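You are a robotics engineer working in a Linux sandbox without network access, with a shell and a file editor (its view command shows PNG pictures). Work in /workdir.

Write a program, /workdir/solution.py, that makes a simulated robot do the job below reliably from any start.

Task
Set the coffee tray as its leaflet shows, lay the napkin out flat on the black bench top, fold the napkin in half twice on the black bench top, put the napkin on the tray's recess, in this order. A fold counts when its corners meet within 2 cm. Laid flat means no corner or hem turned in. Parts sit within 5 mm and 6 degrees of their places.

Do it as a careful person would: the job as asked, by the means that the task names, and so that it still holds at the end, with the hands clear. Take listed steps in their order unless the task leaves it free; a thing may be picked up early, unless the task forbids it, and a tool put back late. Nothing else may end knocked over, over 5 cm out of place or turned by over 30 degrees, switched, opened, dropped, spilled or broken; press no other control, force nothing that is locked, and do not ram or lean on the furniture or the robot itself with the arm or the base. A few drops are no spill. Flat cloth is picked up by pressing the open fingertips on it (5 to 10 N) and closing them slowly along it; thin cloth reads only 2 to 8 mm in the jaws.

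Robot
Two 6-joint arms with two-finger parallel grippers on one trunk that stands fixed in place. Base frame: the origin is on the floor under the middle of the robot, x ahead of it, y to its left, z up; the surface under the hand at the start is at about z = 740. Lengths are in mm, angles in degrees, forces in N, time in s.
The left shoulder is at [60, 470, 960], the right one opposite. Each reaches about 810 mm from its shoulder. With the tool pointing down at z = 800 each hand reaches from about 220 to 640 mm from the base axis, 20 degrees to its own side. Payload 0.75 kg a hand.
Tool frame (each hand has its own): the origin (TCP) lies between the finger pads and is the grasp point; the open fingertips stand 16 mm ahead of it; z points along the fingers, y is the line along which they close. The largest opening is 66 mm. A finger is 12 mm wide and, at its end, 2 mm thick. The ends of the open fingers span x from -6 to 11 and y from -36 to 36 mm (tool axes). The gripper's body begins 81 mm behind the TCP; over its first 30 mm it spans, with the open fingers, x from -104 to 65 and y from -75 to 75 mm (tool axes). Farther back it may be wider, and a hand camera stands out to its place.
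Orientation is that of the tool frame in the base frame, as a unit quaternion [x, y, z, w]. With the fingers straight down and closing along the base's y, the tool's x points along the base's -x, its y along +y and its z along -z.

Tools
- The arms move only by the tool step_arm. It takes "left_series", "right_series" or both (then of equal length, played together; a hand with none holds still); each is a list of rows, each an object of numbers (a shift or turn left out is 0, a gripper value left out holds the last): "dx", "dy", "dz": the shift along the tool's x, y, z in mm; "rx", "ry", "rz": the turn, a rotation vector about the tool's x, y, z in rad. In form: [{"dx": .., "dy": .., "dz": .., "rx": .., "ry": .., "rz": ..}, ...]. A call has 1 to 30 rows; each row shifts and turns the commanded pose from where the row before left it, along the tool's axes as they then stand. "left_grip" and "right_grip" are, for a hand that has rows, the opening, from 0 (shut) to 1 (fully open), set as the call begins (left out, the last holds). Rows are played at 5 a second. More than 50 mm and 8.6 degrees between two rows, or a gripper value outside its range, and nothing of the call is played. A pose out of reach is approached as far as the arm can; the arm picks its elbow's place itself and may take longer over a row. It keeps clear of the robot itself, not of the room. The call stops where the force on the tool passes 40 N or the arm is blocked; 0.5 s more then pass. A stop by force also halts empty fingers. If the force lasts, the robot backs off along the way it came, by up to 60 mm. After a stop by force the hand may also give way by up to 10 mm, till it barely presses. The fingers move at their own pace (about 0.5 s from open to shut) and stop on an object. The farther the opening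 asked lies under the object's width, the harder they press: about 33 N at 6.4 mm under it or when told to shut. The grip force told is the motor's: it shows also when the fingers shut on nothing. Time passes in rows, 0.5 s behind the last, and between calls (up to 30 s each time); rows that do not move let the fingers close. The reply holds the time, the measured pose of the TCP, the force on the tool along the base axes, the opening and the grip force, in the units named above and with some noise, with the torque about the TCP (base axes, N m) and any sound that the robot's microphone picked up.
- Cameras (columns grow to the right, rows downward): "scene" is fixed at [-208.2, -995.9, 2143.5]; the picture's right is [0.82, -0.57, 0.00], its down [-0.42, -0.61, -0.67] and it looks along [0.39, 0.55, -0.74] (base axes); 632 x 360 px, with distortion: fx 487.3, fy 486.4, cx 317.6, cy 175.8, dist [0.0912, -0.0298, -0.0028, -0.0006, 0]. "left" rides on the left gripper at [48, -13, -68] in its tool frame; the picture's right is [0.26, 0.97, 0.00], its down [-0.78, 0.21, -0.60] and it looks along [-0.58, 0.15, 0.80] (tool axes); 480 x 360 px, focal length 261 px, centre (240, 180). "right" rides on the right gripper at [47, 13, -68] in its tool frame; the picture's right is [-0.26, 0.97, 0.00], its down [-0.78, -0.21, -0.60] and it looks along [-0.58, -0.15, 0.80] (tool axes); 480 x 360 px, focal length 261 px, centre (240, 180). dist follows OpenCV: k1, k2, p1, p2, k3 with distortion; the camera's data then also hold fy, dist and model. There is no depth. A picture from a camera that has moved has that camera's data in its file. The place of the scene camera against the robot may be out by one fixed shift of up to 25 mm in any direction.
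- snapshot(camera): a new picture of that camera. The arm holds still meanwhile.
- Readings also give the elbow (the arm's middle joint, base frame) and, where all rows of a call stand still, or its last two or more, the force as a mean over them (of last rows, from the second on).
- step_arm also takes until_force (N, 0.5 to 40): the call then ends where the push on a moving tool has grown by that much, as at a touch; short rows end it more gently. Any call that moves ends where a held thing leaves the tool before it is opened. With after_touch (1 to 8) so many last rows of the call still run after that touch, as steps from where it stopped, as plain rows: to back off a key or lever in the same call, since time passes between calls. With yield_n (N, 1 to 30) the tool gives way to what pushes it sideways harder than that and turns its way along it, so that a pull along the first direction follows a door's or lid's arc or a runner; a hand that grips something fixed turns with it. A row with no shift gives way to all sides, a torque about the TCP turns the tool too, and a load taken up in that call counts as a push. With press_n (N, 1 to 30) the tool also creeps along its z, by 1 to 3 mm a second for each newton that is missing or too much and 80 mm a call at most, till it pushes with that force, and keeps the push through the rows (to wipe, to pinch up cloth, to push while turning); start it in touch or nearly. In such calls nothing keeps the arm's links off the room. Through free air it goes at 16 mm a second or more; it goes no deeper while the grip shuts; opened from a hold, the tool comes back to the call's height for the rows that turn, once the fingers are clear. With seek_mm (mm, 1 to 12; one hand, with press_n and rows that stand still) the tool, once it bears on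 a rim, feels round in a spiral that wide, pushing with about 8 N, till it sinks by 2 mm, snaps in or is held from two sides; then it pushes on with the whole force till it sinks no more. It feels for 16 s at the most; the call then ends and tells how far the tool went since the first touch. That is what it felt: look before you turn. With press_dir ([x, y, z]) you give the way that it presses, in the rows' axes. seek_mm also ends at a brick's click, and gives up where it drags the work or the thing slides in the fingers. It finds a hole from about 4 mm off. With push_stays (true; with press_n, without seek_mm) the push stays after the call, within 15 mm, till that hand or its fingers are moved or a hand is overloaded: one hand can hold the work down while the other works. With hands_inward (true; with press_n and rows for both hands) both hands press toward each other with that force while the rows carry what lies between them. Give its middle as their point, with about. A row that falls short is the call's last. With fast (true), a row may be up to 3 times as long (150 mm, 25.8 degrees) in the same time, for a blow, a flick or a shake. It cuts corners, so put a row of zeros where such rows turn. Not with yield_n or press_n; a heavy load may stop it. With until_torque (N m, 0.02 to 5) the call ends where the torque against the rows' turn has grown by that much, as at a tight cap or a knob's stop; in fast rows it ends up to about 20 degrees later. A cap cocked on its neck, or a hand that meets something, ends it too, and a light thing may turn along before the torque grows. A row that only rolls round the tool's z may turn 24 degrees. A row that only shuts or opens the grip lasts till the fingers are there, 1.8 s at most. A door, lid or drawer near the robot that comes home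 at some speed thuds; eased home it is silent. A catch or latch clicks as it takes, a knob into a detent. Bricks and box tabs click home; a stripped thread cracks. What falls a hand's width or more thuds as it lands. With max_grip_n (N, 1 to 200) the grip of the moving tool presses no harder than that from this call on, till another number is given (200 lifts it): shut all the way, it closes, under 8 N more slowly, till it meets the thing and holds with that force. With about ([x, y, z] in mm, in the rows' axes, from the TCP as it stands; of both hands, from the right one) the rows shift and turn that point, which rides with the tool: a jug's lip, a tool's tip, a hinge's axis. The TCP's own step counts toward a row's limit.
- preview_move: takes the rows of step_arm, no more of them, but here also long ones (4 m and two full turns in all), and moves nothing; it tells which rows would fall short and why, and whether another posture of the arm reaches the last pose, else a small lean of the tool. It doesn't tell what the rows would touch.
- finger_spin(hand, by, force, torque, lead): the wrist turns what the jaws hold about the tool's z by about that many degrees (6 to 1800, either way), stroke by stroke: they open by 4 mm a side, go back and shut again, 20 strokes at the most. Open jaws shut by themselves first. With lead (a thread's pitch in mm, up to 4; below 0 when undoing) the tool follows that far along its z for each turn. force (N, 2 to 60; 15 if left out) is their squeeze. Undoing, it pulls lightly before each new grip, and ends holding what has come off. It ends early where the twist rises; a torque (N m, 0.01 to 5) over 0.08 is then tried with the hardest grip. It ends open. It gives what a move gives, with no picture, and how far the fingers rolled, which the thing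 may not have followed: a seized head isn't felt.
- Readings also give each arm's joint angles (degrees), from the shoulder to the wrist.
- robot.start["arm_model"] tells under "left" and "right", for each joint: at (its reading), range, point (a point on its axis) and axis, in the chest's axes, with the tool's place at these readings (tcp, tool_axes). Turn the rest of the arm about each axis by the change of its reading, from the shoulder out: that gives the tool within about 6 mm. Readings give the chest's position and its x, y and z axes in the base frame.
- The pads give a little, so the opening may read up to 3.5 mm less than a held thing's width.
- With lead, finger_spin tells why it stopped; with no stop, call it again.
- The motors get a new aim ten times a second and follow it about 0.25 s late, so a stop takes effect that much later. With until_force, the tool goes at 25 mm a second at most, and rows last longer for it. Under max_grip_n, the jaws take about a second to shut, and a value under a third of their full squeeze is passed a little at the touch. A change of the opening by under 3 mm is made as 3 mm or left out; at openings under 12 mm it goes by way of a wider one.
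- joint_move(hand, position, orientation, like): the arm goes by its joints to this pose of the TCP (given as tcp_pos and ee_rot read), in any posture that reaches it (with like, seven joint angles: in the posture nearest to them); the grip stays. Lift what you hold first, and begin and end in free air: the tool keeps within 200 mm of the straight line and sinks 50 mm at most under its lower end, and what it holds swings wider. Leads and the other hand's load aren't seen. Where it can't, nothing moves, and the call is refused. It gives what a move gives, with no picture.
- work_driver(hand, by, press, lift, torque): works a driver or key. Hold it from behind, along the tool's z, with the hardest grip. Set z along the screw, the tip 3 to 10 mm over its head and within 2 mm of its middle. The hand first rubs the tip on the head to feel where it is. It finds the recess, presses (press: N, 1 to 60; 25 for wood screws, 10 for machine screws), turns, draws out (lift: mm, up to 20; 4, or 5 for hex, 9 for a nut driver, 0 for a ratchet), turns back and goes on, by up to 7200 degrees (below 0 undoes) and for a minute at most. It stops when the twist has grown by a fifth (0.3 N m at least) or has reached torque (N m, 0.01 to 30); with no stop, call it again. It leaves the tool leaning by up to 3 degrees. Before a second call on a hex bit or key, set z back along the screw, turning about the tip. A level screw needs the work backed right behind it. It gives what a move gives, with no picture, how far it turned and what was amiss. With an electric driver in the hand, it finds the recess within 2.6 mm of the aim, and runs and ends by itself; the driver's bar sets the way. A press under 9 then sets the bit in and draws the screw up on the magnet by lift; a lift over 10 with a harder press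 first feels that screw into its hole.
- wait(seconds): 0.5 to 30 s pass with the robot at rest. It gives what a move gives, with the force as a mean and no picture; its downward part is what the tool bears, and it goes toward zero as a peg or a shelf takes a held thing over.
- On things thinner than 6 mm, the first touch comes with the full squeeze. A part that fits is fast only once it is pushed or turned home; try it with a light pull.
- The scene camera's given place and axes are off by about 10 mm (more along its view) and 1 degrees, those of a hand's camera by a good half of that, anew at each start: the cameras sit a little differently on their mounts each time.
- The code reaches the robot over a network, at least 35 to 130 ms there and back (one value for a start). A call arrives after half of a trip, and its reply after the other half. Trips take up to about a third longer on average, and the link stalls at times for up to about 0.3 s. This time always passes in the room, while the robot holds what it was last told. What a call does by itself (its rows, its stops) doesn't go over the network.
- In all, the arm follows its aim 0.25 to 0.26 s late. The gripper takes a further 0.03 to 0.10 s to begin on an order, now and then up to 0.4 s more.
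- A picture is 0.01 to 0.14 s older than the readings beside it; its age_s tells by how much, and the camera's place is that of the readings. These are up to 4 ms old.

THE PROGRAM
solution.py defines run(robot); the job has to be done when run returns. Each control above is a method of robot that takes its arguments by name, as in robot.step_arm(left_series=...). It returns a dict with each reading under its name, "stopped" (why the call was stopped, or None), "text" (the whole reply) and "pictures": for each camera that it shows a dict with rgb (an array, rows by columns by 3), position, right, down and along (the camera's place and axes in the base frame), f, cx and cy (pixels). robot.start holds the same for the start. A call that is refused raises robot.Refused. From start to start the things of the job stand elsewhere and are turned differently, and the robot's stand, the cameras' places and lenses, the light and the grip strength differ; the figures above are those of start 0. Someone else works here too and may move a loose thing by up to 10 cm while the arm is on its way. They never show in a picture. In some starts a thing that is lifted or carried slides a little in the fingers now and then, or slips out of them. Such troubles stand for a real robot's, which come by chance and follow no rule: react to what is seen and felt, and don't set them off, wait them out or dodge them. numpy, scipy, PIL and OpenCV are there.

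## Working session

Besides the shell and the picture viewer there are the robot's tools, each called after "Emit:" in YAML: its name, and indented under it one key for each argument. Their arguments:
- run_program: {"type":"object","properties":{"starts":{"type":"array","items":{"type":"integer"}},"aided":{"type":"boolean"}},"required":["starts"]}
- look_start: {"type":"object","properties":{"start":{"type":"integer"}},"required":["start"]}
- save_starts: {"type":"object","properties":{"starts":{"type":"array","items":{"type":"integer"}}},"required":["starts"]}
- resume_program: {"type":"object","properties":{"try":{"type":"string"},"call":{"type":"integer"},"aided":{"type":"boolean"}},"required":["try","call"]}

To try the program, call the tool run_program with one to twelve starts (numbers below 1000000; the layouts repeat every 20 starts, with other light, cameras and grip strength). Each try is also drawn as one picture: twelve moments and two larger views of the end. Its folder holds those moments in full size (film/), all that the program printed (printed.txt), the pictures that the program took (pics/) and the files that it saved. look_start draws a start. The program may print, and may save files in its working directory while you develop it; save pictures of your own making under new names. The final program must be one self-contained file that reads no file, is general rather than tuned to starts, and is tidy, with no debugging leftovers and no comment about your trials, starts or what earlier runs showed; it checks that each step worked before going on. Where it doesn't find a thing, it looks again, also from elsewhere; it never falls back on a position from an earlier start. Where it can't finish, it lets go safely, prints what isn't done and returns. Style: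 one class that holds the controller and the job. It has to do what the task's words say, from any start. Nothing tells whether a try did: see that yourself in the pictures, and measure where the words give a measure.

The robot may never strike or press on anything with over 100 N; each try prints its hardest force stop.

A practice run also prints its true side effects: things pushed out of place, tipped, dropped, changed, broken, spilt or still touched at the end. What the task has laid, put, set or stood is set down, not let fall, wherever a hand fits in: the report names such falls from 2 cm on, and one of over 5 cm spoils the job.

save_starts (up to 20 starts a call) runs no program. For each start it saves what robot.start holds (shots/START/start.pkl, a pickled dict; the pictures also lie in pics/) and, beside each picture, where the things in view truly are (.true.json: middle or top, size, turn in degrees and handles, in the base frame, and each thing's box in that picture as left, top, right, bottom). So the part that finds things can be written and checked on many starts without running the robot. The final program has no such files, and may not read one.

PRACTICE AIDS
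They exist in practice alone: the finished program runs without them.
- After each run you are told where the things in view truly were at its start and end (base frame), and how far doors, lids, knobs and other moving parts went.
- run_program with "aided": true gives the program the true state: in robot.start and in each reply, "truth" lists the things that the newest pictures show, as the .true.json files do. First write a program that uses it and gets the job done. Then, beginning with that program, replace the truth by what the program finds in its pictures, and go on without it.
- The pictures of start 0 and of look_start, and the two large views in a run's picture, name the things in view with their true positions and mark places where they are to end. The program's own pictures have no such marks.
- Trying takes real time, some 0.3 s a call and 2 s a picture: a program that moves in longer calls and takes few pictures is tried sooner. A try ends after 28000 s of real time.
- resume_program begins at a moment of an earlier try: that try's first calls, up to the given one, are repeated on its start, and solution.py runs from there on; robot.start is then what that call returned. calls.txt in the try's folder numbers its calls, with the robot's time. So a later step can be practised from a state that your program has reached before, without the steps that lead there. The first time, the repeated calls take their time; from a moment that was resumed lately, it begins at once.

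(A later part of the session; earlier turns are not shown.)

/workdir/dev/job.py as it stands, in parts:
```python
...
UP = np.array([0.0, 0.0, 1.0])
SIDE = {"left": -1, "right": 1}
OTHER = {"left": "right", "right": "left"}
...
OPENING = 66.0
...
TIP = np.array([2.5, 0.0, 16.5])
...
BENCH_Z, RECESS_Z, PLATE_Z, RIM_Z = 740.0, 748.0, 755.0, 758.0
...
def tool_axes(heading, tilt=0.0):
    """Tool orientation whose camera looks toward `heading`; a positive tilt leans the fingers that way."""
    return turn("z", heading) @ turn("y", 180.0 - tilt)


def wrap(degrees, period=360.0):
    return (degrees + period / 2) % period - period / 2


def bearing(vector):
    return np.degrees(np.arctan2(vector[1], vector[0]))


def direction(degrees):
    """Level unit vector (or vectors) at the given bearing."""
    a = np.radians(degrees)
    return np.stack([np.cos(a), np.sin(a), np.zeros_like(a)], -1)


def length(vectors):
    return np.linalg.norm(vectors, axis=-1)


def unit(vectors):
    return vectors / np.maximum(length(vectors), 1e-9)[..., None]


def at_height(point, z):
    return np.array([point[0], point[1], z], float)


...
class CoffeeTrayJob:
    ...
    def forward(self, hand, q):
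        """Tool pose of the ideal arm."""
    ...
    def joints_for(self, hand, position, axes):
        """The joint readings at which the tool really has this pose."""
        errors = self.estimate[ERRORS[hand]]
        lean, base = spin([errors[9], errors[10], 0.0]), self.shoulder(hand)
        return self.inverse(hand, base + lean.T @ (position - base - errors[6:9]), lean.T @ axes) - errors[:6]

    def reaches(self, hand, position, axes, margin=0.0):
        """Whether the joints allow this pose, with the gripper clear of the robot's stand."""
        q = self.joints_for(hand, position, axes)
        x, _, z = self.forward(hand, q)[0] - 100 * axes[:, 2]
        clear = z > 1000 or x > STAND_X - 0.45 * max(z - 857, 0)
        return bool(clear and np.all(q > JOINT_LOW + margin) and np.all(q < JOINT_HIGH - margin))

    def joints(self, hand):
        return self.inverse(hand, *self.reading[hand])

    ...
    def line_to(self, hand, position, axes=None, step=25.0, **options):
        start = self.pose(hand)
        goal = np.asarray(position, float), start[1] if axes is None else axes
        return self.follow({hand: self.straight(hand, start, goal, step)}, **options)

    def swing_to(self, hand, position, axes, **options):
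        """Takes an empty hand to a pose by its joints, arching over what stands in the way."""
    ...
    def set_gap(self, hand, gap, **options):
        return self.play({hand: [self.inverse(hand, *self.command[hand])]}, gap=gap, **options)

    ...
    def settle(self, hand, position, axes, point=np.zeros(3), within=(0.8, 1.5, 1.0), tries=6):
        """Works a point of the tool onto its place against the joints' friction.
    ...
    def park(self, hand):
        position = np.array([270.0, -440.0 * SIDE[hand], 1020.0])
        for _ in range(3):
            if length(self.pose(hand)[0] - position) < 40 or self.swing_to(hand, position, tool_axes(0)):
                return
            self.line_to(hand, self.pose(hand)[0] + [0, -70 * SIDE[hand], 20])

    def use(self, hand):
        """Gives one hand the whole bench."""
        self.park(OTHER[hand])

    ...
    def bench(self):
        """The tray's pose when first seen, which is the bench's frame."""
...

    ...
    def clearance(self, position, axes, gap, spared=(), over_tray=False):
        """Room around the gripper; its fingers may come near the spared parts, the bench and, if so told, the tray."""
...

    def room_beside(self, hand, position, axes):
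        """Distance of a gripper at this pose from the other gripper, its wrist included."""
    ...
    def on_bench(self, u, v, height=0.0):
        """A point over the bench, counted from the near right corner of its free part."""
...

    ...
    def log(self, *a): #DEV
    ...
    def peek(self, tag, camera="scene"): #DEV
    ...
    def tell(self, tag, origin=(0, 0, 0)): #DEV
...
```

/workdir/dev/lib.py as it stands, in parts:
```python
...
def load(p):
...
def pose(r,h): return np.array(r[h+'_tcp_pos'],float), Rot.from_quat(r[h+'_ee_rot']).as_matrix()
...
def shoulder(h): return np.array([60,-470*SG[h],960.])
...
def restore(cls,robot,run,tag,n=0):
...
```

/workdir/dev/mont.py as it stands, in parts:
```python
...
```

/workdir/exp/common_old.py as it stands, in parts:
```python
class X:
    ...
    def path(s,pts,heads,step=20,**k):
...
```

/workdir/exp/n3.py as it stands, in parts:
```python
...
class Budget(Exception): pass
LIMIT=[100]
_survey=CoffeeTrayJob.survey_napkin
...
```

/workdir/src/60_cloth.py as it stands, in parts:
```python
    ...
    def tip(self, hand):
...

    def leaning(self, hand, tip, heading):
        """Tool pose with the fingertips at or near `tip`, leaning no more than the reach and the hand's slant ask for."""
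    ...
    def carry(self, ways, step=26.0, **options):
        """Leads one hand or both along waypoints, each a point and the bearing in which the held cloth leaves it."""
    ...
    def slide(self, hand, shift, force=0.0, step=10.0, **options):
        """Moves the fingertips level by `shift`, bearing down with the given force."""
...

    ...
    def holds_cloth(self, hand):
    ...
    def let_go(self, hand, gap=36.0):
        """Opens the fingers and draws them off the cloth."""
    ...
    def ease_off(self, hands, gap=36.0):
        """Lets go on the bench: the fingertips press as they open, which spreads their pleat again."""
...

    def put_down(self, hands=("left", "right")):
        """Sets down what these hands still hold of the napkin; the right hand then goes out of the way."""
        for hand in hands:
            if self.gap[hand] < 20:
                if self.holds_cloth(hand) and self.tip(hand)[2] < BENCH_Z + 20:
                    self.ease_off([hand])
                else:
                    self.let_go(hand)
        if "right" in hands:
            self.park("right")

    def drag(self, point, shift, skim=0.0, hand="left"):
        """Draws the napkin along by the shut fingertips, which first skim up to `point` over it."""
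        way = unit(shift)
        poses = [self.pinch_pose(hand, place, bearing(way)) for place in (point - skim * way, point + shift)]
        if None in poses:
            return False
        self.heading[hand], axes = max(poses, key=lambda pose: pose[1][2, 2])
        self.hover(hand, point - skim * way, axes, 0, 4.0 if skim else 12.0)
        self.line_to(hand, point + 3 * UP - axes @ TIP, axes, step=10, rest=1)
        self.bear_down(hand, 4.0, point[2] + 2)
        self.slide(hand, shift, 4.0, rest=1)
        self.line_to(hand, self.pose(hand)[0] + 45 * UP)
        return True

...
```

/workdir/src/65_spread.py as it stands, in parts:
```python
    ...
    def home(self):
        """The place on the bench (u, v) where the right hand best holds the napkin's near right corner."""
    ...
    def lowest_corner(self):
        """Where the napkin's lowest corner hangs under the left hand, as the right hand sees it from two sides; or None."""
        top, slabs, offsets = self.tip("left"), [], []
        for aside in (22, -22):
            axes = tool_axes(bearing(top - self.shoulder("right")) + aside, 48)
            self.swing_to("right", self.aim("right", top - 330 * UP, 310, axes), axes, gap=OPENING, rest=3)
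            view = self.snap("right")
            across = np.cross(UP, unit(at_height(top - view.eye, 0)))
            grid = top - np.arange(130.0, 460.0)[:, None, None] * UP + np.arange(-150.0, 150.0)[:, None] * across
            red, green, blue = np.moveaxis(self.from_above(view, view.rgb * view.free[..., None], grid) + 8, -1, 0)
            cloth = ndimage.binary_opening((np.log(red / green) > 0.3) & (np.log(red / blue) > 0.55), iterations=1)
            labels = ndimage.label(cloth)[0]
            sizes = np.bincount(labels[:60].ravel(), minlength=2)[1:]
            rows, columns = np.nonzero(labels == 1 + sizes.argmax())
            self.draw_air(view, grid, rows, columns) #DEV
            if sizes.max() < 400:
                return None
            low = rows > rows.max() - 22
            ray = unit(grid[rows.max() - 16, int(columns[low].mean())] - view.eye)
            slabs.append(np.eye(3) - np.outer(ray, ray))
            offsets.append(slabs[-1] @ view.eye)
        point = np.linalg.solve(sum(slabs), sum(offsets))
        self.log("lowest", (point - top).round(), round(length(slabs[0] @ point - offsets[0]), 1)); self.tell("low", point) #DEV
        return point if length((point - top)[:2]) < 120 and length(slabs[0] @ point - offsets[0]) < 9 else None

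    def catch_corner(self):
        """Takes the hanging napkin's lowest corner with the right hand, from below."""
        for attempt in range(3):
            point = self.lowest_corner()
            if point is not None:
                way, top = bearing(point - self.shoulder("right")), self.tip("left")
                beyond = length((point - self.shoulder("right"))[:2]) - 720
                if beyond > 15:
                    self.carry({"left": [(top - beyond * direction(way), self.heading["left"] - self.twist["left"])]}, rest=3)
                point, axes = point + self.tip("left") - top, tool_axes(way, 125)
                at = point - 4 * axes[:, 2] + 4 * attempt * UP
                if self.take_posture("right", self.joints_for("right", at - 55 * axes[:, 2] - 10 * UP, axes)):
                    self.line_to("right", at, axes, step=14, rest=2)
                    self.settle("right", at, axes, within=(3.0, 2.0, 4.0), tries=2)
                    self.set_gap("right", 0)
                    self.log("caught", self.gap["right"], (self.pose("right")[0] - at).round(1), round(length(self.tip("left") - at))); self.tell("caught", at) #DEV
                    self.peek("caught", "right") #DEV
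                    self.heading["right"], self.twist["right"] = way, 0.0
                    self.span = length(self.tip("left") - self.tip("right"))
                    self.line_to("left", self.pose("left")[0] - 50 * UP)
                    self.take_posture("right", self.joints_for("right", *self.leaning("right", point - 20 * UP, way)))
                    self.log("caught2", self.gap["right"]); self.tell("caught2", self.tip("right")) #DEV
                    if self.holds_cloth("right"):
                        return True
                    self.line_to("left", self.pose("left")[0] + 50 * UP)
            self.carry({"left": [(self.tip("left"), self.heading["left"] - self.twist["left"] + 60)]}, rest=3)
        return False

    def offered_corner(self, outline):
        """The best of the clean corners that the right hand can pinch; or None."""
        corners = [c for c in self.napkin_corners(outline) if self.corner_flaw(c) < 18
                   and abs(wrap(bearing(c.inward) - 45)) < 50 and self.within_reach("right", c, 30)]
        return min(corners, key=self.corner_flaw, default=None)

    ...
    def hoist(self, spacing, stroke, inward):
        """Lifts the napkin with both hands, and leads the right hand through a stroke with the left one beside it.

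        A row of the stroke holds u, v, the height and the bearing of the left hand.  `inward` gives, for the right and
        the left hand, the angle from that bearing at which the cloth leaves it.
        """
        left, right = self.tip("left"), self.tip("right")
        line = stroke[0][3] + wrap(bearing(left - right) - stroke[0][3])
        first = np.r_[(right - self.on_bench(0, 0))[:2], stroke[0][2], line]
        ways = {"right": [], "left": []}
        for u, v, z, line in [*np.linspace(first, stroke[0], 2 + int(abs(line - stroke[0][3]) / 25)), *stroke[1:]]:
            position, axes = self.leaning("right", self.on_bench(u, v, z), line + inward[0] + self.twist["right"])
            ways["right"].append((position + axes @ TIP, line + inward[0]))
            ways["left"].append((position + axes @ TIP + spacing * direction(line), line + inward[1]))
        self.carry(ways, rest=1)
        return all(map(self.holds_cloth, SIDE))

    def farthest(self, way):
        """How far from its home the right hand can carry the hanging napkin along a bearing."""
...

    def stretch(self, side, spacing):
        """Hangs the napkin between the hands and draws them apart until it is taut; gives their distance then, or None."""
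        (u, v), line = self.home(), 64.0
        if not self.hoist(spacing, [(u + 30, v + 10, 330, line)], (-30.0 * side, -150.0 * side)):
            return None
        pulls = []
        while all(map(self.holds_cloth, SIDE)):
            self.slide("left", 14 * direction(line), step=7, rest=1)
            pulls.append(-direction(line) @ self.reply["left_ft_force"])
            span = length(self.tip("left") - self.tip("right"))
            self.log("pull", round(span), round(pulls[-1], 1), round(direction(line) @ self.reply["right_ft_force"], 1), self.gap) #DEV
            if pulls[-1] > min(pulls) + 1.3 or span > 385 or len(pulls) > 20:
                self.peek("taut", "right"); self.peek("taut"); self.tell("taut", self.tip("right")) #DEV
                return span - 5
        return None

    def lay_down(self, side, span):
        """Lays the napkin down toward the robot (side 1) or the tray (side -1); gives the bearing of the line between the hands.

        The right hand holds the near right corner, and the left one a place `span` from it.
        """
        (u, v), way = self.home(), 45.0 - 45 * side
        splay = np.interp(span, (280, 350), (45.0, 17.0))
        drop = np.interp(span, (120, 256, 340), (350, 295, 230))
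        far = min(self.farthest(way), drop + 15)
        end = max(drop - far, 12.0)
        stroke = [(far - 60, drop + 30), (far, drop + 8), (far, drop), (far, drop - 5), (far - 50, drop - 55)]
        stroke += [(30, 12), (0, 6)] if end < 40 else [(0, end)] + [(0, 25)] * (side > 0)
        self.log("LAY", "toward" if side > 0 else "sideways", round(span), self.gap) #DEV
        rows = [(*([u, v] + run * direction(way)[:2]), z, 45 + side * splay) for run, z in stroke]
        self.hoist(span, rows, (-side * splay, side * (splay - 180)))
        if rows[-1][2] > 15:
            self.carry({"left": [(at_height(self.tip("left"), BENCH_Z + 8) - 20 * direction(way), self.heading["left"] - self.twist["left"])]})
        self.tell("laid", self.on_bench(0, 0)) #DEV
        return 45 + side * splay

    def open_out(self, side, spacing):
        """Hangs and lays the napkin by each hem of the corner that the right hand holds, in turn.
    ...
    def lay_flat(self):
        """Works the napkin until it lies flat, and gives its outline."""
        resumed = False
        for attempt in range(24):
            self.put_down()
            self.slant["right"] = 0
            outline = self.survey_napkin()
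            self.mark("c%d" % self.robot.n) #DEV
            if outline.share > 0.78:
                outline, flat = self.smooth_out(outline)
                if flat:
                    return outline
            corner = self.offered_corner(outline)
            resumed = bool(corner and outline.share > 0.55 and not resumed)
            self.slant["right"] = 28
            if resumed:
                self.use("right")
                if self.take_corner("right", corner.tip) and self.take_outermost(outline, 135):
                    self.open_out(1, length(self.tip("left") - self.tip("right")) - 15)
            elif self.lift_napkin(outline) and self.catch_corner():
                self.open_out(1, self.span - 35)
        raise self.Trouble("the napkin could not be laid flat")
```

View /tmp/m.png

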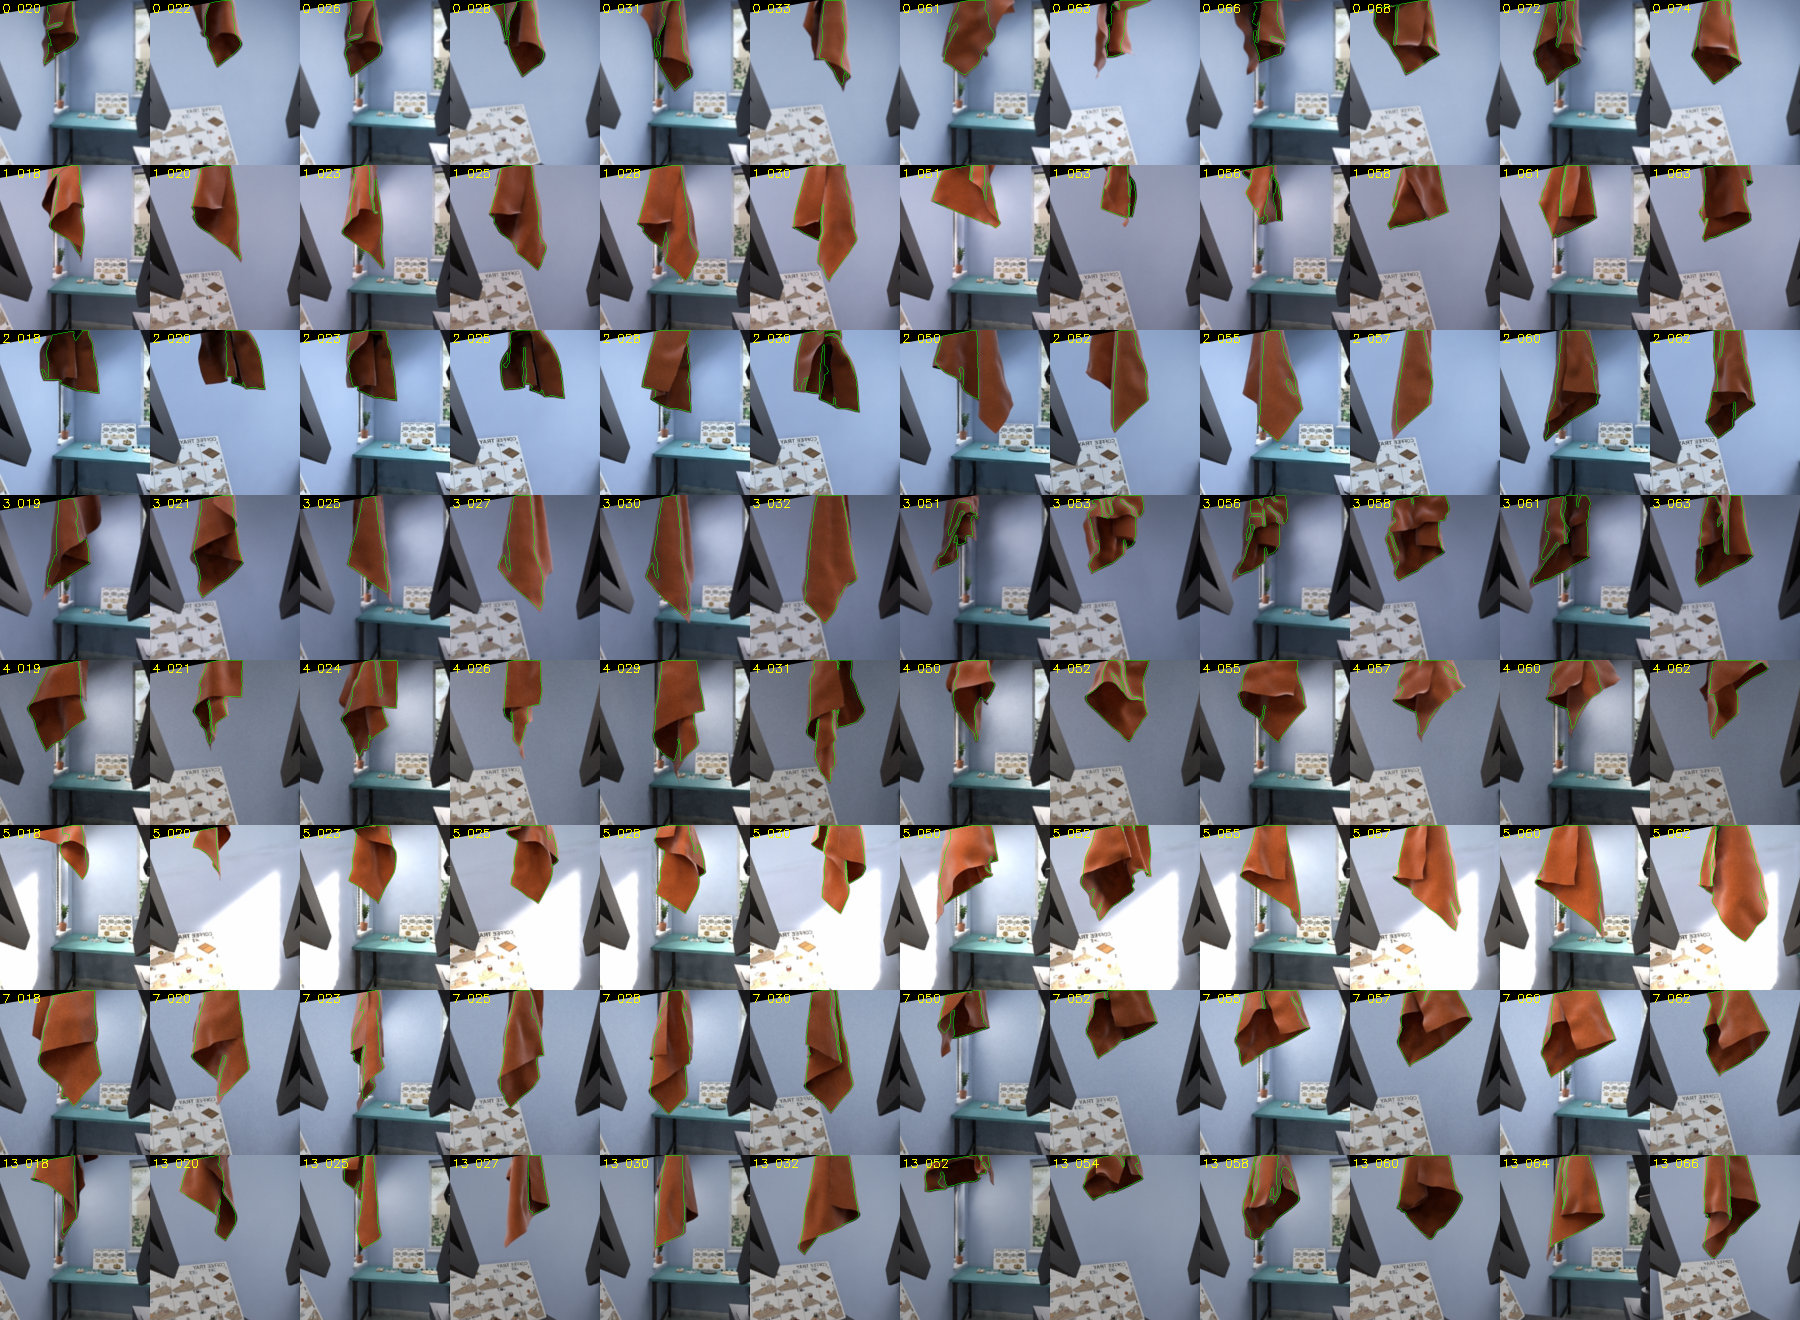

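```bash
cd /workdir && for s in 13 2; do echo == $s; grep -vE "REFUSED|CHECKPOINT|TRUTH (low|near)|lowest" runs/090_start$s/log.txt | sed -E 's/, /,/g;s/([0-9]\.[0-9])[0-9]*/\1/g' | cut -c1-170 | sed -n '6,40p'; done; python3 - <<'E'
import pickle
for s in (13,2):
    L=pickle.load(open('/workdir/runs/090_start%d/log.pkl'%s,'rb'))
    print(type(L), len(L), type(L[5]), (L[5].keys() if isinstance(L[5],dict) else [type(a) for a in L[5]]))
E
```

```text
== 13
  24.2 #14 firm left 2.7 [1.7 1.6 3.1] [-4.3,1.4,13.4] -105 75 0
  90.0 #40 TRUTH survey 0.3 [[92,264,24],[102,64,36],[71,-86,9],[-13,30,-23]] 0.3 799.0
  90.0 #40 kite [101.  82.]
  90.0 #40 TRUTH from [[-8,182,24],[1,-17,36],[-29,-168,9],[-114,-51,-23]] 0.3 799.0
 100.0 #46 press left 38.0 [ 1.9 -1.2   3.4] [0.2,0.5,8.8] 148 -32 0
 104.1 #48 firm left 7.2 [4.1 1.2 3.3 ] [-1.1,1.8,9.1] 148 -32 0
 173.1 #74 TRUTH survey 0.1 [[81,-77,9],[132,31,1],[-51,-7,-2],[108,-62,9]] 0.2 813.0
 173.1 #74 kite [125.  11.]
 173.1 #74 TRUTH from [[-43,-88,9],[7,20,1],[-176,-18,-2],[-16,-73,9]] 0.2 813.0
 184.0 #79 press left 37.8 [0.6 0.6 4.5] [-5.6,4.4,8.8] -134 -92 18
 187.8 #81 firm left 6.8 [2.3 0.1 4.7] [-1.8,1.4,8.1] -134 -92 18
 189.9 #82 STOPPED stopped in row 5 (left hand): the held thing left the tool; the commanded pose is now the measured one []
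 192.4 #84 kite [119.  13.]
 192.4 #84 TRUTH from [[-36,-89,9],[7,24,1],[-169,-21,-2],[-10,-76,9]] 0.2 808.0
 201.6 #91 press left 38.0 [ 1.2 -0.9  4.1 ] [-0.9,1.8,9.9] -99 -93 12
 205.4 #93 firm left 8.8 [3.9 0.7  4.0] [-1.5,0.9,9.8] -99 -93 12
 262.3 #117 TRUTH survey 0.8 [[231,252,1],[50,58,19],[165,258,26],[96,182,25]] 0.3 785.0
 262.3 #117 RESULT budget
== 2
  20.1 #14 firm left 4.4 [-3.3 -3.8  3.2] [-1.8,-0.9,12.7] 111 -69 0
  77.0 #38 TRUTH survey 0.3 [[35,248,5],[80,117,1],[43,-55,16],[123,39,3]] 0.3 798.0
  77.0 #38 kite [ 59. 218.]
  77.0 #38 TRUTH from [[-23,30,5],[21,-100,1],[-15,-273,16],[64,-178,3]] 0.3 798.0
  86.3 #44 press left 37.9 [ 0.8 -0.6  3.1] [0.2,-0.1,13.8] -57 -57 0
  91.3 #46 firm left 2.0 [ 2.1 -1.3  2.8] [-1.8,3.5,12.4] -57 -57 0
 145.4 #70 TRUTH survey 0.3 [[200,-81,12],[142,85,3],[74,262,6],[119,104,3]] 0.3 787.0
 145.4 #70 kite [ 99. 238.]
 145.4 #70 TRUTH from [[101,-319,12],[43,-152,3],[-24,24,6],[20,-133,3]] 0.3 787.0
 152.8 #74 press left 38.1 [ 1.2 -1.2   2.9] [-1.6,2.2,15.1] -46 -46 0
 156.6 #76 firm left 2.7 [ 1.3 -1.8  3.0] [-2.0,0.8,13.4] -46 -46 0
 210.6 #100 TRUTH survey 0.9 [[48,402,22],[194,382,19],[248,218,14],[166,377,10]] 0.2 770.0
 210.6 #100 faults 0.9 [3.  0.6 1.  3. ] [311. 281. 335. 197.] [0. 0. 0. 5.] [403. 396.]
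 210.6 #100 DRAG 1 [7.2 2.6 2.5 7.6] [1 0 1 1]
 234.3 #116 TRUTH survey 1.0 [[69,351,18],[184,348,10],[270,216,21],[166,379,7]] 0.2 771.0
 234.3 #116 RESULT budgetTraceback (most recent call last):
  File "<stdin>", line 4, in <module>
IndexError: tuple index out of range
```

```bash
cd /workdir && cat dev/lib.py | head -60; cat dev/replay.py; python3 - <<'E'
import pickle
L=pickle.load(open('/workdir/runs/090_start2/log.pkl','rb'))
print(type(L),len(L),[type(a) for a in L])
E
sed -n 68,102p runs/090_start2/calls.txt | cut -c1-140
```

```text
import numpy as np, pickle, time
from scipy.spatial.transform import Rotation as Rot
class Rec:
    """wraps robot and records calls"""
    def __init__(s, robot):
        s.r=robot; s.Refused=robot.Refused; s.start=robot.start; s.f=open('log.pkl','wb'); s.n=0
        pickle.dump(('start',{},robot.start),s.f); s.f.flush()
    def __getattr__(s,name):
        fn=getattr(s.r,name)
        def call(**kw):
            rep=fn(**kw); s.n+=1
            pickle.dump((name,kw,{k:v for k,v in rep.items()}),s.f); s.f.flush()
            return rep
        return call
    def note(s,tag,**kw):
        pickle.dump(('note',dict(tag=tag,**kw),{}),s.f); s.f.flush()
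def load(p):
    out=[]
    with open(p,'rb') as f:
        while True:
            try: out.append(pickle.load(f))
            except EOFError: break
    return out
DOWN=np.array([[-1,0,0],[0,1,0],[0,0,-1.]])
def Rz(d): return Rot.from_euler('z',d,degrees=True).as_matrix()
def Ry(d): return Rot.from_euler('y',d,degrees=True).as_matrix()
def Rx(d): return Rot.from_euler('x',d,degrees=True).as_matrix()
def pose(r,h): return np.array(r[h+'_tcp_pos'],float), Rot.from_quat(r[h+'_ee_rot']).as_matrix()
def rows_between(p0,R0,p1,R1,step=40,ang=7.5):
    rv=Rot.from_matrix(R0.T@R1).as_rotvec()
    n=int(max(1,np.ceil(np.linalg.norm(p1-p0)/step),np.ceil(np.degrees(np.linalg.norm(rv))/ang)))
    rows=[];R=R0
    for i in range(n):
        d=R.T@(p1-p0)/n
        rows.append(dict(dx=d[0],dy=d[1],dz=d[2],rx=rv[0]/n,ry=rv[1]/n,rz=rv[2]/n))
        R=R@Rot.from_rotvec(rv/n).as_matrix()
    return [{k:float(v) for k,v in r.items()} for r in rows]
SG={'left':-1,'right':1}
def rx(a): c,s=np.cos(a),np.sin(a); return np.array([[1,0,0],[0,c,-s],[0,s,c]])
def ry(a): c,s=np.cos(a),np.sin(a); return np.array([[c,0,s],[0,1,0],[-s,0,c]])
def rz(a): c,s=np.cos(a),np.sin(a); return np.array([[c,-s,0],[s,c,0],[0,0,1]])
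def shoulder(h): return np.array([60,-470*SG[h],960.])
def fk(h,q):
    """q: 6 joint angles in degrees"""
    s=SG[h]; q=np.radians(q)
    R=rz(s*q[0])@ry(q[1]); p=shoulder(h)+R@[60,0,300.]
    R=R@ry(q[2]); p=p+R@[0,0,300.]
    R=R@rz(s*q[3])@ry(q[4])@rz(s*q[5])
    return p+R@[0,0,200.],R
def ik(h,p,R):
    s=SG[h]; w=p-200*R[:,2]-shoulder(h)
    d=np.linalg.norm(w); L1=np.hypot(60,300); L2=300
    c=(d*d-L1*L1-L2*L2)/(2*L1*L2)
    if abs(c)>1: return None
    e=np.arccos(c); off=np.arctan2(60,300)
    hd=np.arctan2(w[1],w[0]); a=np.arctan2(np.hypot(w[0],w[1]),w[2])-np.arctan2(L2*np.sin(e),L1+L2*np.cos(e))
    q2=a-off; q3=e+off
    M=(rz(hd)@ry(q2+q3)).T@R
    q5=np.arccos(np.clip(M[2,2],-1,1)); q4=np.arctan2(M[1,2],M[0,2]); q6=np.arctan2(M[2,1],-M[2,0])
    return np.degrees([s*hd,q2,q3,s*q4,q5,s*q6])
import sys; sys.path.insert(0,'/workdir/dev')
from lib import load, pickle
import job, numpy as np, cv2
from job import *
from mont import mont
np.set_printoptions(precision=2,suppress=True,linewidth=200)
class Fake:
    Refused=Exception
    def __init__(s,L): s.start=L[0][2]
def open_run(run):
    L=load(f'/workdir/runs/{run}/log.pkl')
    if L[1][0]=='note' and 'mount' in L[1][1]:
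        J=CoffeeTrayJob.__new__(CoffeeTrayJob); J.mount=L[1][1]['mount']; J.reading={}; J.gap={'left':66,'right':66}; J.parts={}; J.held={'left':None,'right':None}; J.estimate=L[1][1]['est']
    else: J=CoffeeTrayJob(Fake(L))
    return L,J
def views(L,J,setcal=True):
    """yields (index, call number, view, last note)"""
    note=None; n=0
    for i,(name,kw,r) in enumerate(L):
        if name=='note':
            note=kw
            if setcal and 'est' in kw: J.estimate=kw['est'].copy(); J.covariance=kw['cov'].copy()
            continue
        n+=name!='start'
        if 'left_tcp_pos' in r: J.note(r)
        if name=='snapshot':
            v=J.make_view(kw['camera'],r['pictures'][kw['camera']]); v.raw=r['pictures'][kw['camera']]['rgb']; v.truth=r.get('truth'); v.n=n
            yield i,n,v,note
def bgr(rgb): return np.clip(rgb,0,255).astype(np.uint8)[...,::-1].copy()
<class 'tuple'> 3 [<class 'str'>, <class 'dict'>, <class 'dict'>]
68 141.8 s snapshot
69 145.4 s step_arm
70 145.5 s snapshot
71 149.4 s step_arm
72 150.8 s step_arm
73 151.7 s step_arm
74 152.8 s step_arm
75 155.8 s step_arm
76 156.6 s step_arm
77 163.2 s step_arm
78 164.3 s step_arm
79 168.1 s step_arm
80 168.1 s snapshot
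81 171.1 s step_arm
82 171.2 s snapshot
83 175.7 s step_arm
84 178.6 s step_arm
85 178.7 s snapshot
86 181.9 s step_arm
87 181.9 s snapshot
88 186.4 s step_arm
89 189.4 s step_arm
90 189.4 s snapshot
91 192.4 s step_arm
92 192.5 s snapshot
93 196.9 s step_arm
94 197.9 s step_arm
95 199.1 s step_arm
96 202.6 s step_arm
97 207.0 s step_arm
98 207.0 s snapshot
99 210.6 s step_arm
100 210.7 s snapshot
101 213.1 s step_arm
102 214.3 s step_arm
```

View /workdir/runs/090_start2/film.png

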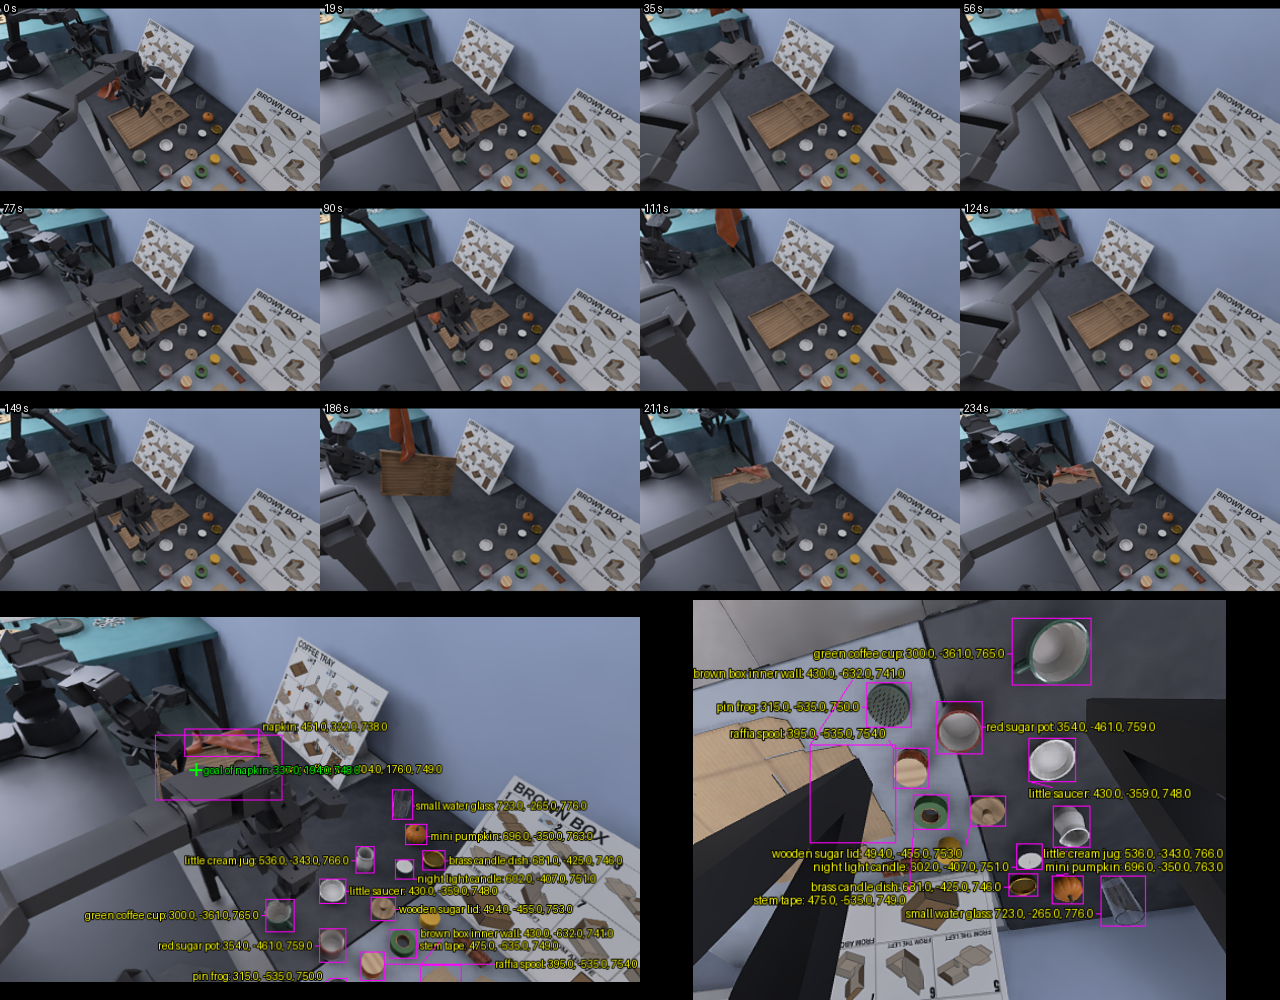

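```bash
cd /workdir && python3 - <<'E'
import re
p='src/65_spread.py'; s=open(p).read()
a=s.index('    def catch_corner(self):'); b=s.index('    def offered_corner')
s=s[:a]+'''    def level_hold(self, point):
        """A nearly level orientation in which the right hand reaches a point in the air, and its heading; or None."""
        outward = bearing(point - self.shoulder("right"))
        for tilt, aside in itertools.product((90, 82, 74), (32, 24, 16, 0)):
            axes = tool_axes(outward + aside, tilt)
            if all(self.reaches("right", point + off, axes, 4) for off in (0, -55 * UP, -55 * UP - 50 * axes[:, 2])):
                return axes, outward + aside
        return None

    def catch_corner(self):
        """Takes the hanging napkin's lowest corner with the right hand, whose open jaws rise round it."""
        for attempt in range(4):
            point, top = self.lowest_corner(), self.tip("left")
            inward = self.heading["left"] - self.twist["left"]
            hold = point is not None and self.level_hold(point)
            if hold:
                (axes, self.heading["right"]), self.twist["right"] = hold, 0.0
                at = point - 5 * axes[:, 2] + 3 * attempt * UP
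                self.swing_to("right", at - 55 * UP - 50 * axes[:, 2], axes)
                self.line_to("right", at - 45 * UP, axes)
                self.peek("under", "right") #DEV
                self.line_to("right", at, axes, step=14, rest=2)
                self.settle("right", at, axes, within=(4.0, 3.0, 5.0), tries=1)
                self.set_gap("right", 0)
                self.log("caught", self.gap["right"], (self.pose("right")[0] - at).round(1), round(length(self.tip("left") - at)), self.joints("right").round()); self.tell("caught", at) #DEV
                self.peek("caught", "right") #DEV
                if self.holds_cloth("right"):
                    return True
                self.line_to("right", at - 55 * UP - 50 * axes[:, 2], axes, gap=OPENING)
            nearer = 30 * unit(at_height(self.shoulder("right") - top, 0)) * (point is not None and not hold)
            self.carry({"left": [(top + nearer, inward + 50 * (-1) ** attempt)]}, rest=3)
        return False

'''+s[b:]
s=s.replace('(np.log(red / green) > 0.3) & (np.log(red / blue) > 0.55)','(np.log(red / green) > 0.2) & (np.log(red / blue) > 0.3)')
s=s.replace("length(slabs[0] @ point - offsets[0]) < 9 else None","length(slabs[0] @ point - offsets[0]) < 12 else None")
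s=s.replace("line = stroke[0][3] + wrap(bearing(left - right) - stroke[0][3])","line = stroke[0][3] + wrap(bearing(left - right) - stroke[0][3]) * (length((left - right)[:2]) > 130)")
a=s.index('    def stretch(self'); b=s.index('    def lay_down')
s=s[:a]+'''    def stretch(self, side, spacing):
        """Hangs the napkin between the hands and draws them apart until it is taut; gives their distance then, or None."""
        (u, v), line = self.home(), 64.0
        if not self.hoist(spacing, [(u + 30, v + 10, 330, line)], (-30.0 * side, -150.0 * side)):
            return None
        pulls = []
        while all(map(self.holds_cloth, SIDE)):
            self.slide("left", 12 * direction(line), step=6, rest=1)
            pulls.append(-direction(line) @ self.reply["left_ft_force"])
            span = length(self.tip("left") - self.tip("right"))
            self.log("pull", round(span), round(pulls[-1], 1), round(direction(line) @ self.reply["right_ft_force"], 1), *self.gap.values()) #DEV
            if pulls[-1] > min(pulls) + 1.3 or span > 385 or len(pulls) > 20:
                self.peek("taut"); self.tell("taut", self.tip("right")) #DEV
                return span - 5
        return None

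'''+s[b:]
s=s.replace('''                self.open_out(1, self.span - 35)''','''                self.open_out(1, length(self.tip("left") - self.tip("right")) - 25)''')
open(p,'w').write(s)
p='src/60_cloth.py'; s=open(p).read()
a=s.index('    def put_down('); b=s.index('    def drag(')
s=s[:a]+'''    def trail(self, hand):
        """Lays the napkin, which hangs from one hand, down along the free bench."""
        self.set_gap(OTHER[hand], OPENING)
        self.use(hand)
        if hand == "left":
            way = [(self.on_bench(130, 140, 380), -135.0), (self.on_bench(290, 310, 8), -135.0)]
        else:
            way = [(self.on_bench(*self.home(), z) + run * direction(30), 30.0) for run, z in ((self.farthest(30), 330), (0, 8))]
        self.carry({hand: way}, rest=1)

    def put_down(self, hands=("left", "right")):
        """Sets down what these hands still hold of the napkin; the right hand then goes out of the way."""
        for _ in range(2):
            holding = [hand for hand in SIDE if self.holds_cloth(hand)]
            if any(self.tip(hand)[2] > BENCH_Z + 45 for hand in holding if hand in hands):
                self.log("ALOFT", holding) #DEV
                if len(holding) == 2:
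                    self.lay_down(1, length(self.tip("left") - self.tip("right")) - 5)
                else:
                    self.trail(holding[0])
        for hand in hands:
            if self.gap[hand] < 20:
                if self.holds_cloth(hand) and self.tip(hand)[2] < BENCH_Z + 20:
                    self.ease_off([hand])
                else:
                    self.let_go(hand)
        if "right" in hands:
            self.park("right")

'''+s[b:]
open(p,'w').write(s)
E
cat > /tmp/air.py <<'E'
import sys; sys.path.insert(0,'/workdir/dev')
from replay import *
from lib import restore
class R0:
    start={}; n=0
    def note(s,*a,**k): pass
def put(J,h,pos,axes): J.reading[h]=J.forward(h,J.joints_for(h,pos,axes))
for run in ('088_start2','088_start0','088_start13'):
    J,_=restore(CoffeeTrayJob,R0(),run,'cal'); J.gap={'left':2,'right':66}
    top=J.on_bench(100, np.clip(155 - J.on_bench(0, 0)[1], 45, 150), 680)
    p,ax=J.leaning('left',top,bearing(top-J.shoulder('left'))); put(J,'left',p,ax); print(run,top.round(),(p+ax@TIP-top).round(),J.joints('left').round())
    for h in (230,300,400):
      for off in (-60,0,60):
        point=top-h*UP+off*unit(at_height(top-J.shoulder('right'),0)); r=J.level_hold(point)
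        if not r: print('  ',h,off,None); continue
        axes,hd=r; q=J.joints_for('right',point,axes)
        print('  catch',h,off,round(hd-bearing(point-J.shoulder('right'))),round(np.degrees(np.arccos(-axes[2,2]))),q.round(),'clr',round(J.clearance(point,axes,66)),round(min(999,J.room_beside('right',point,axes))))
E
python3 dev/build.py exp/n3.py; python3 /tmp/air.py
```

```text
088_start2 [ 358.   92. 1420.] [0. 0. 0.] [49.  5. 33.  4. 72.  0.]
  catch 230 -60 32 90 [  48.   12.   88.  101.   46. -103.] clr 302 999
  catch 230 0 32 90 [ 49.  23.  71.  96.  43. -95.] clr 302 123
  catch 230 60 32 90 [ 51.  39.  45.  85.  42. -80.] clr 302 101
  catch 300 -60 32 90 [  48.   15.   97.  111.   49. -119.] clr 232 999
  catch 300 0 32 90 [  49.   26.   80.  107.   45. -112.] clr 232 999
  catch 300 60 32 90 [ 51.  39.  58.  99.  42. -99.] clr 232 999
  catch 400 -60 32 90 [  48.   25.  104.  122.   56. -137.] clr 147 999
  catch 400 0 32 90 [  49.   34.   87.  119.   51. -130.] clr 147 999
  catch 400 60 32 90 [  51.   45.   67.  113.   46. -119.] clr 160 999
088_start0 [ 360.  154. 1420.] [0. 0. 0.] [46.  1. 34. -2. 81. -1.]
  catch 230 -60 32 90 [ 52.  24.  70.  95.  44. -98.] clr 302 999
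  catch 230 0 32 90 [ 53.  39.  45.  84.  43. -83.] clr 302 124
   230 60 None
  catch 300 -60 32 90 [  52.   26.   80.  106.   46. -114.] clr 232 999
  catch 300 0 32 90 [  53.   39.   58.   98.   43. -102.] clr 232 999
  catch 300 60 16 90 [ 59.  48.  42.  90.  21. -91.] clr 232 999
  catch 400 -60 32 90 [  52.   34.   87.  118.   52. -133.] clr 147 999
  catch 400 0 32 90 [  53.   45.   66.  112.   47. -122.] clr 147 999
  catch 400 60 32 90 [  55.   62.   33.   96.   42. -100.] clr 147 999
088_start13 [ 356.  190. 1420.] [0. 0. 0.] [44. -0. 32. -1. 85. -1.]
  catch 230 -60 32 90 [ 54.  30.  60.  89.  43. -86.] clr 302 999
  catch 230 0 24 90 [ 57.  43.  36.  74.  33. -68.] clr 302 122
   230 60 None
  catch 300 -60 32 90 [  54.   32.   70.  102.   45. -104.] clr 232 999
  catch 300 0 32 90 [ 55.  48.  42.  89.  42. -86.] clr 232 999
   300 60 None
  catch 400 -60 32 90 [  54.   39.   78.  115.   50. -122.] clr 147 999
  catch 400 0 32 90 [  55.   52.   54.  105.   44. -108.] clr 147 999
  catch 400 60 16 90 [  61.   62.   33.  102.   21. -100.] clr 147 999
```

```bash
cd /workdir && sed -i 's/inward + 50 \* (-1) \*\* attempt/inward + 45/' src/65_spread.py && sed -i 's/^LIMIT=\[100\]/LIMIT=[115]/' exp/n3.py && dev/go.sh exp/n3.py 6; grep -cE "caught|pull|LAY" /tmp/dry/log.txt; tail -3 /tmp/dry/log.txt | cut -c1-300
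```

```text
dry ok: calls 243 rows 1785 cpu 3
81
 325.6 #235 TRUTH laid [[300, 9, 12], [319, 300, 1], [24, 314, 4], [14, 28, 6]] 0.96 753.0
 325.6 #243 TRUTH survey 0.76 [[300, 9, 12], [319, 300, 1], [24, 314, 4], [14, 28, 6]] 0.96 753.0
 325.6 #243 RESULT budget
```

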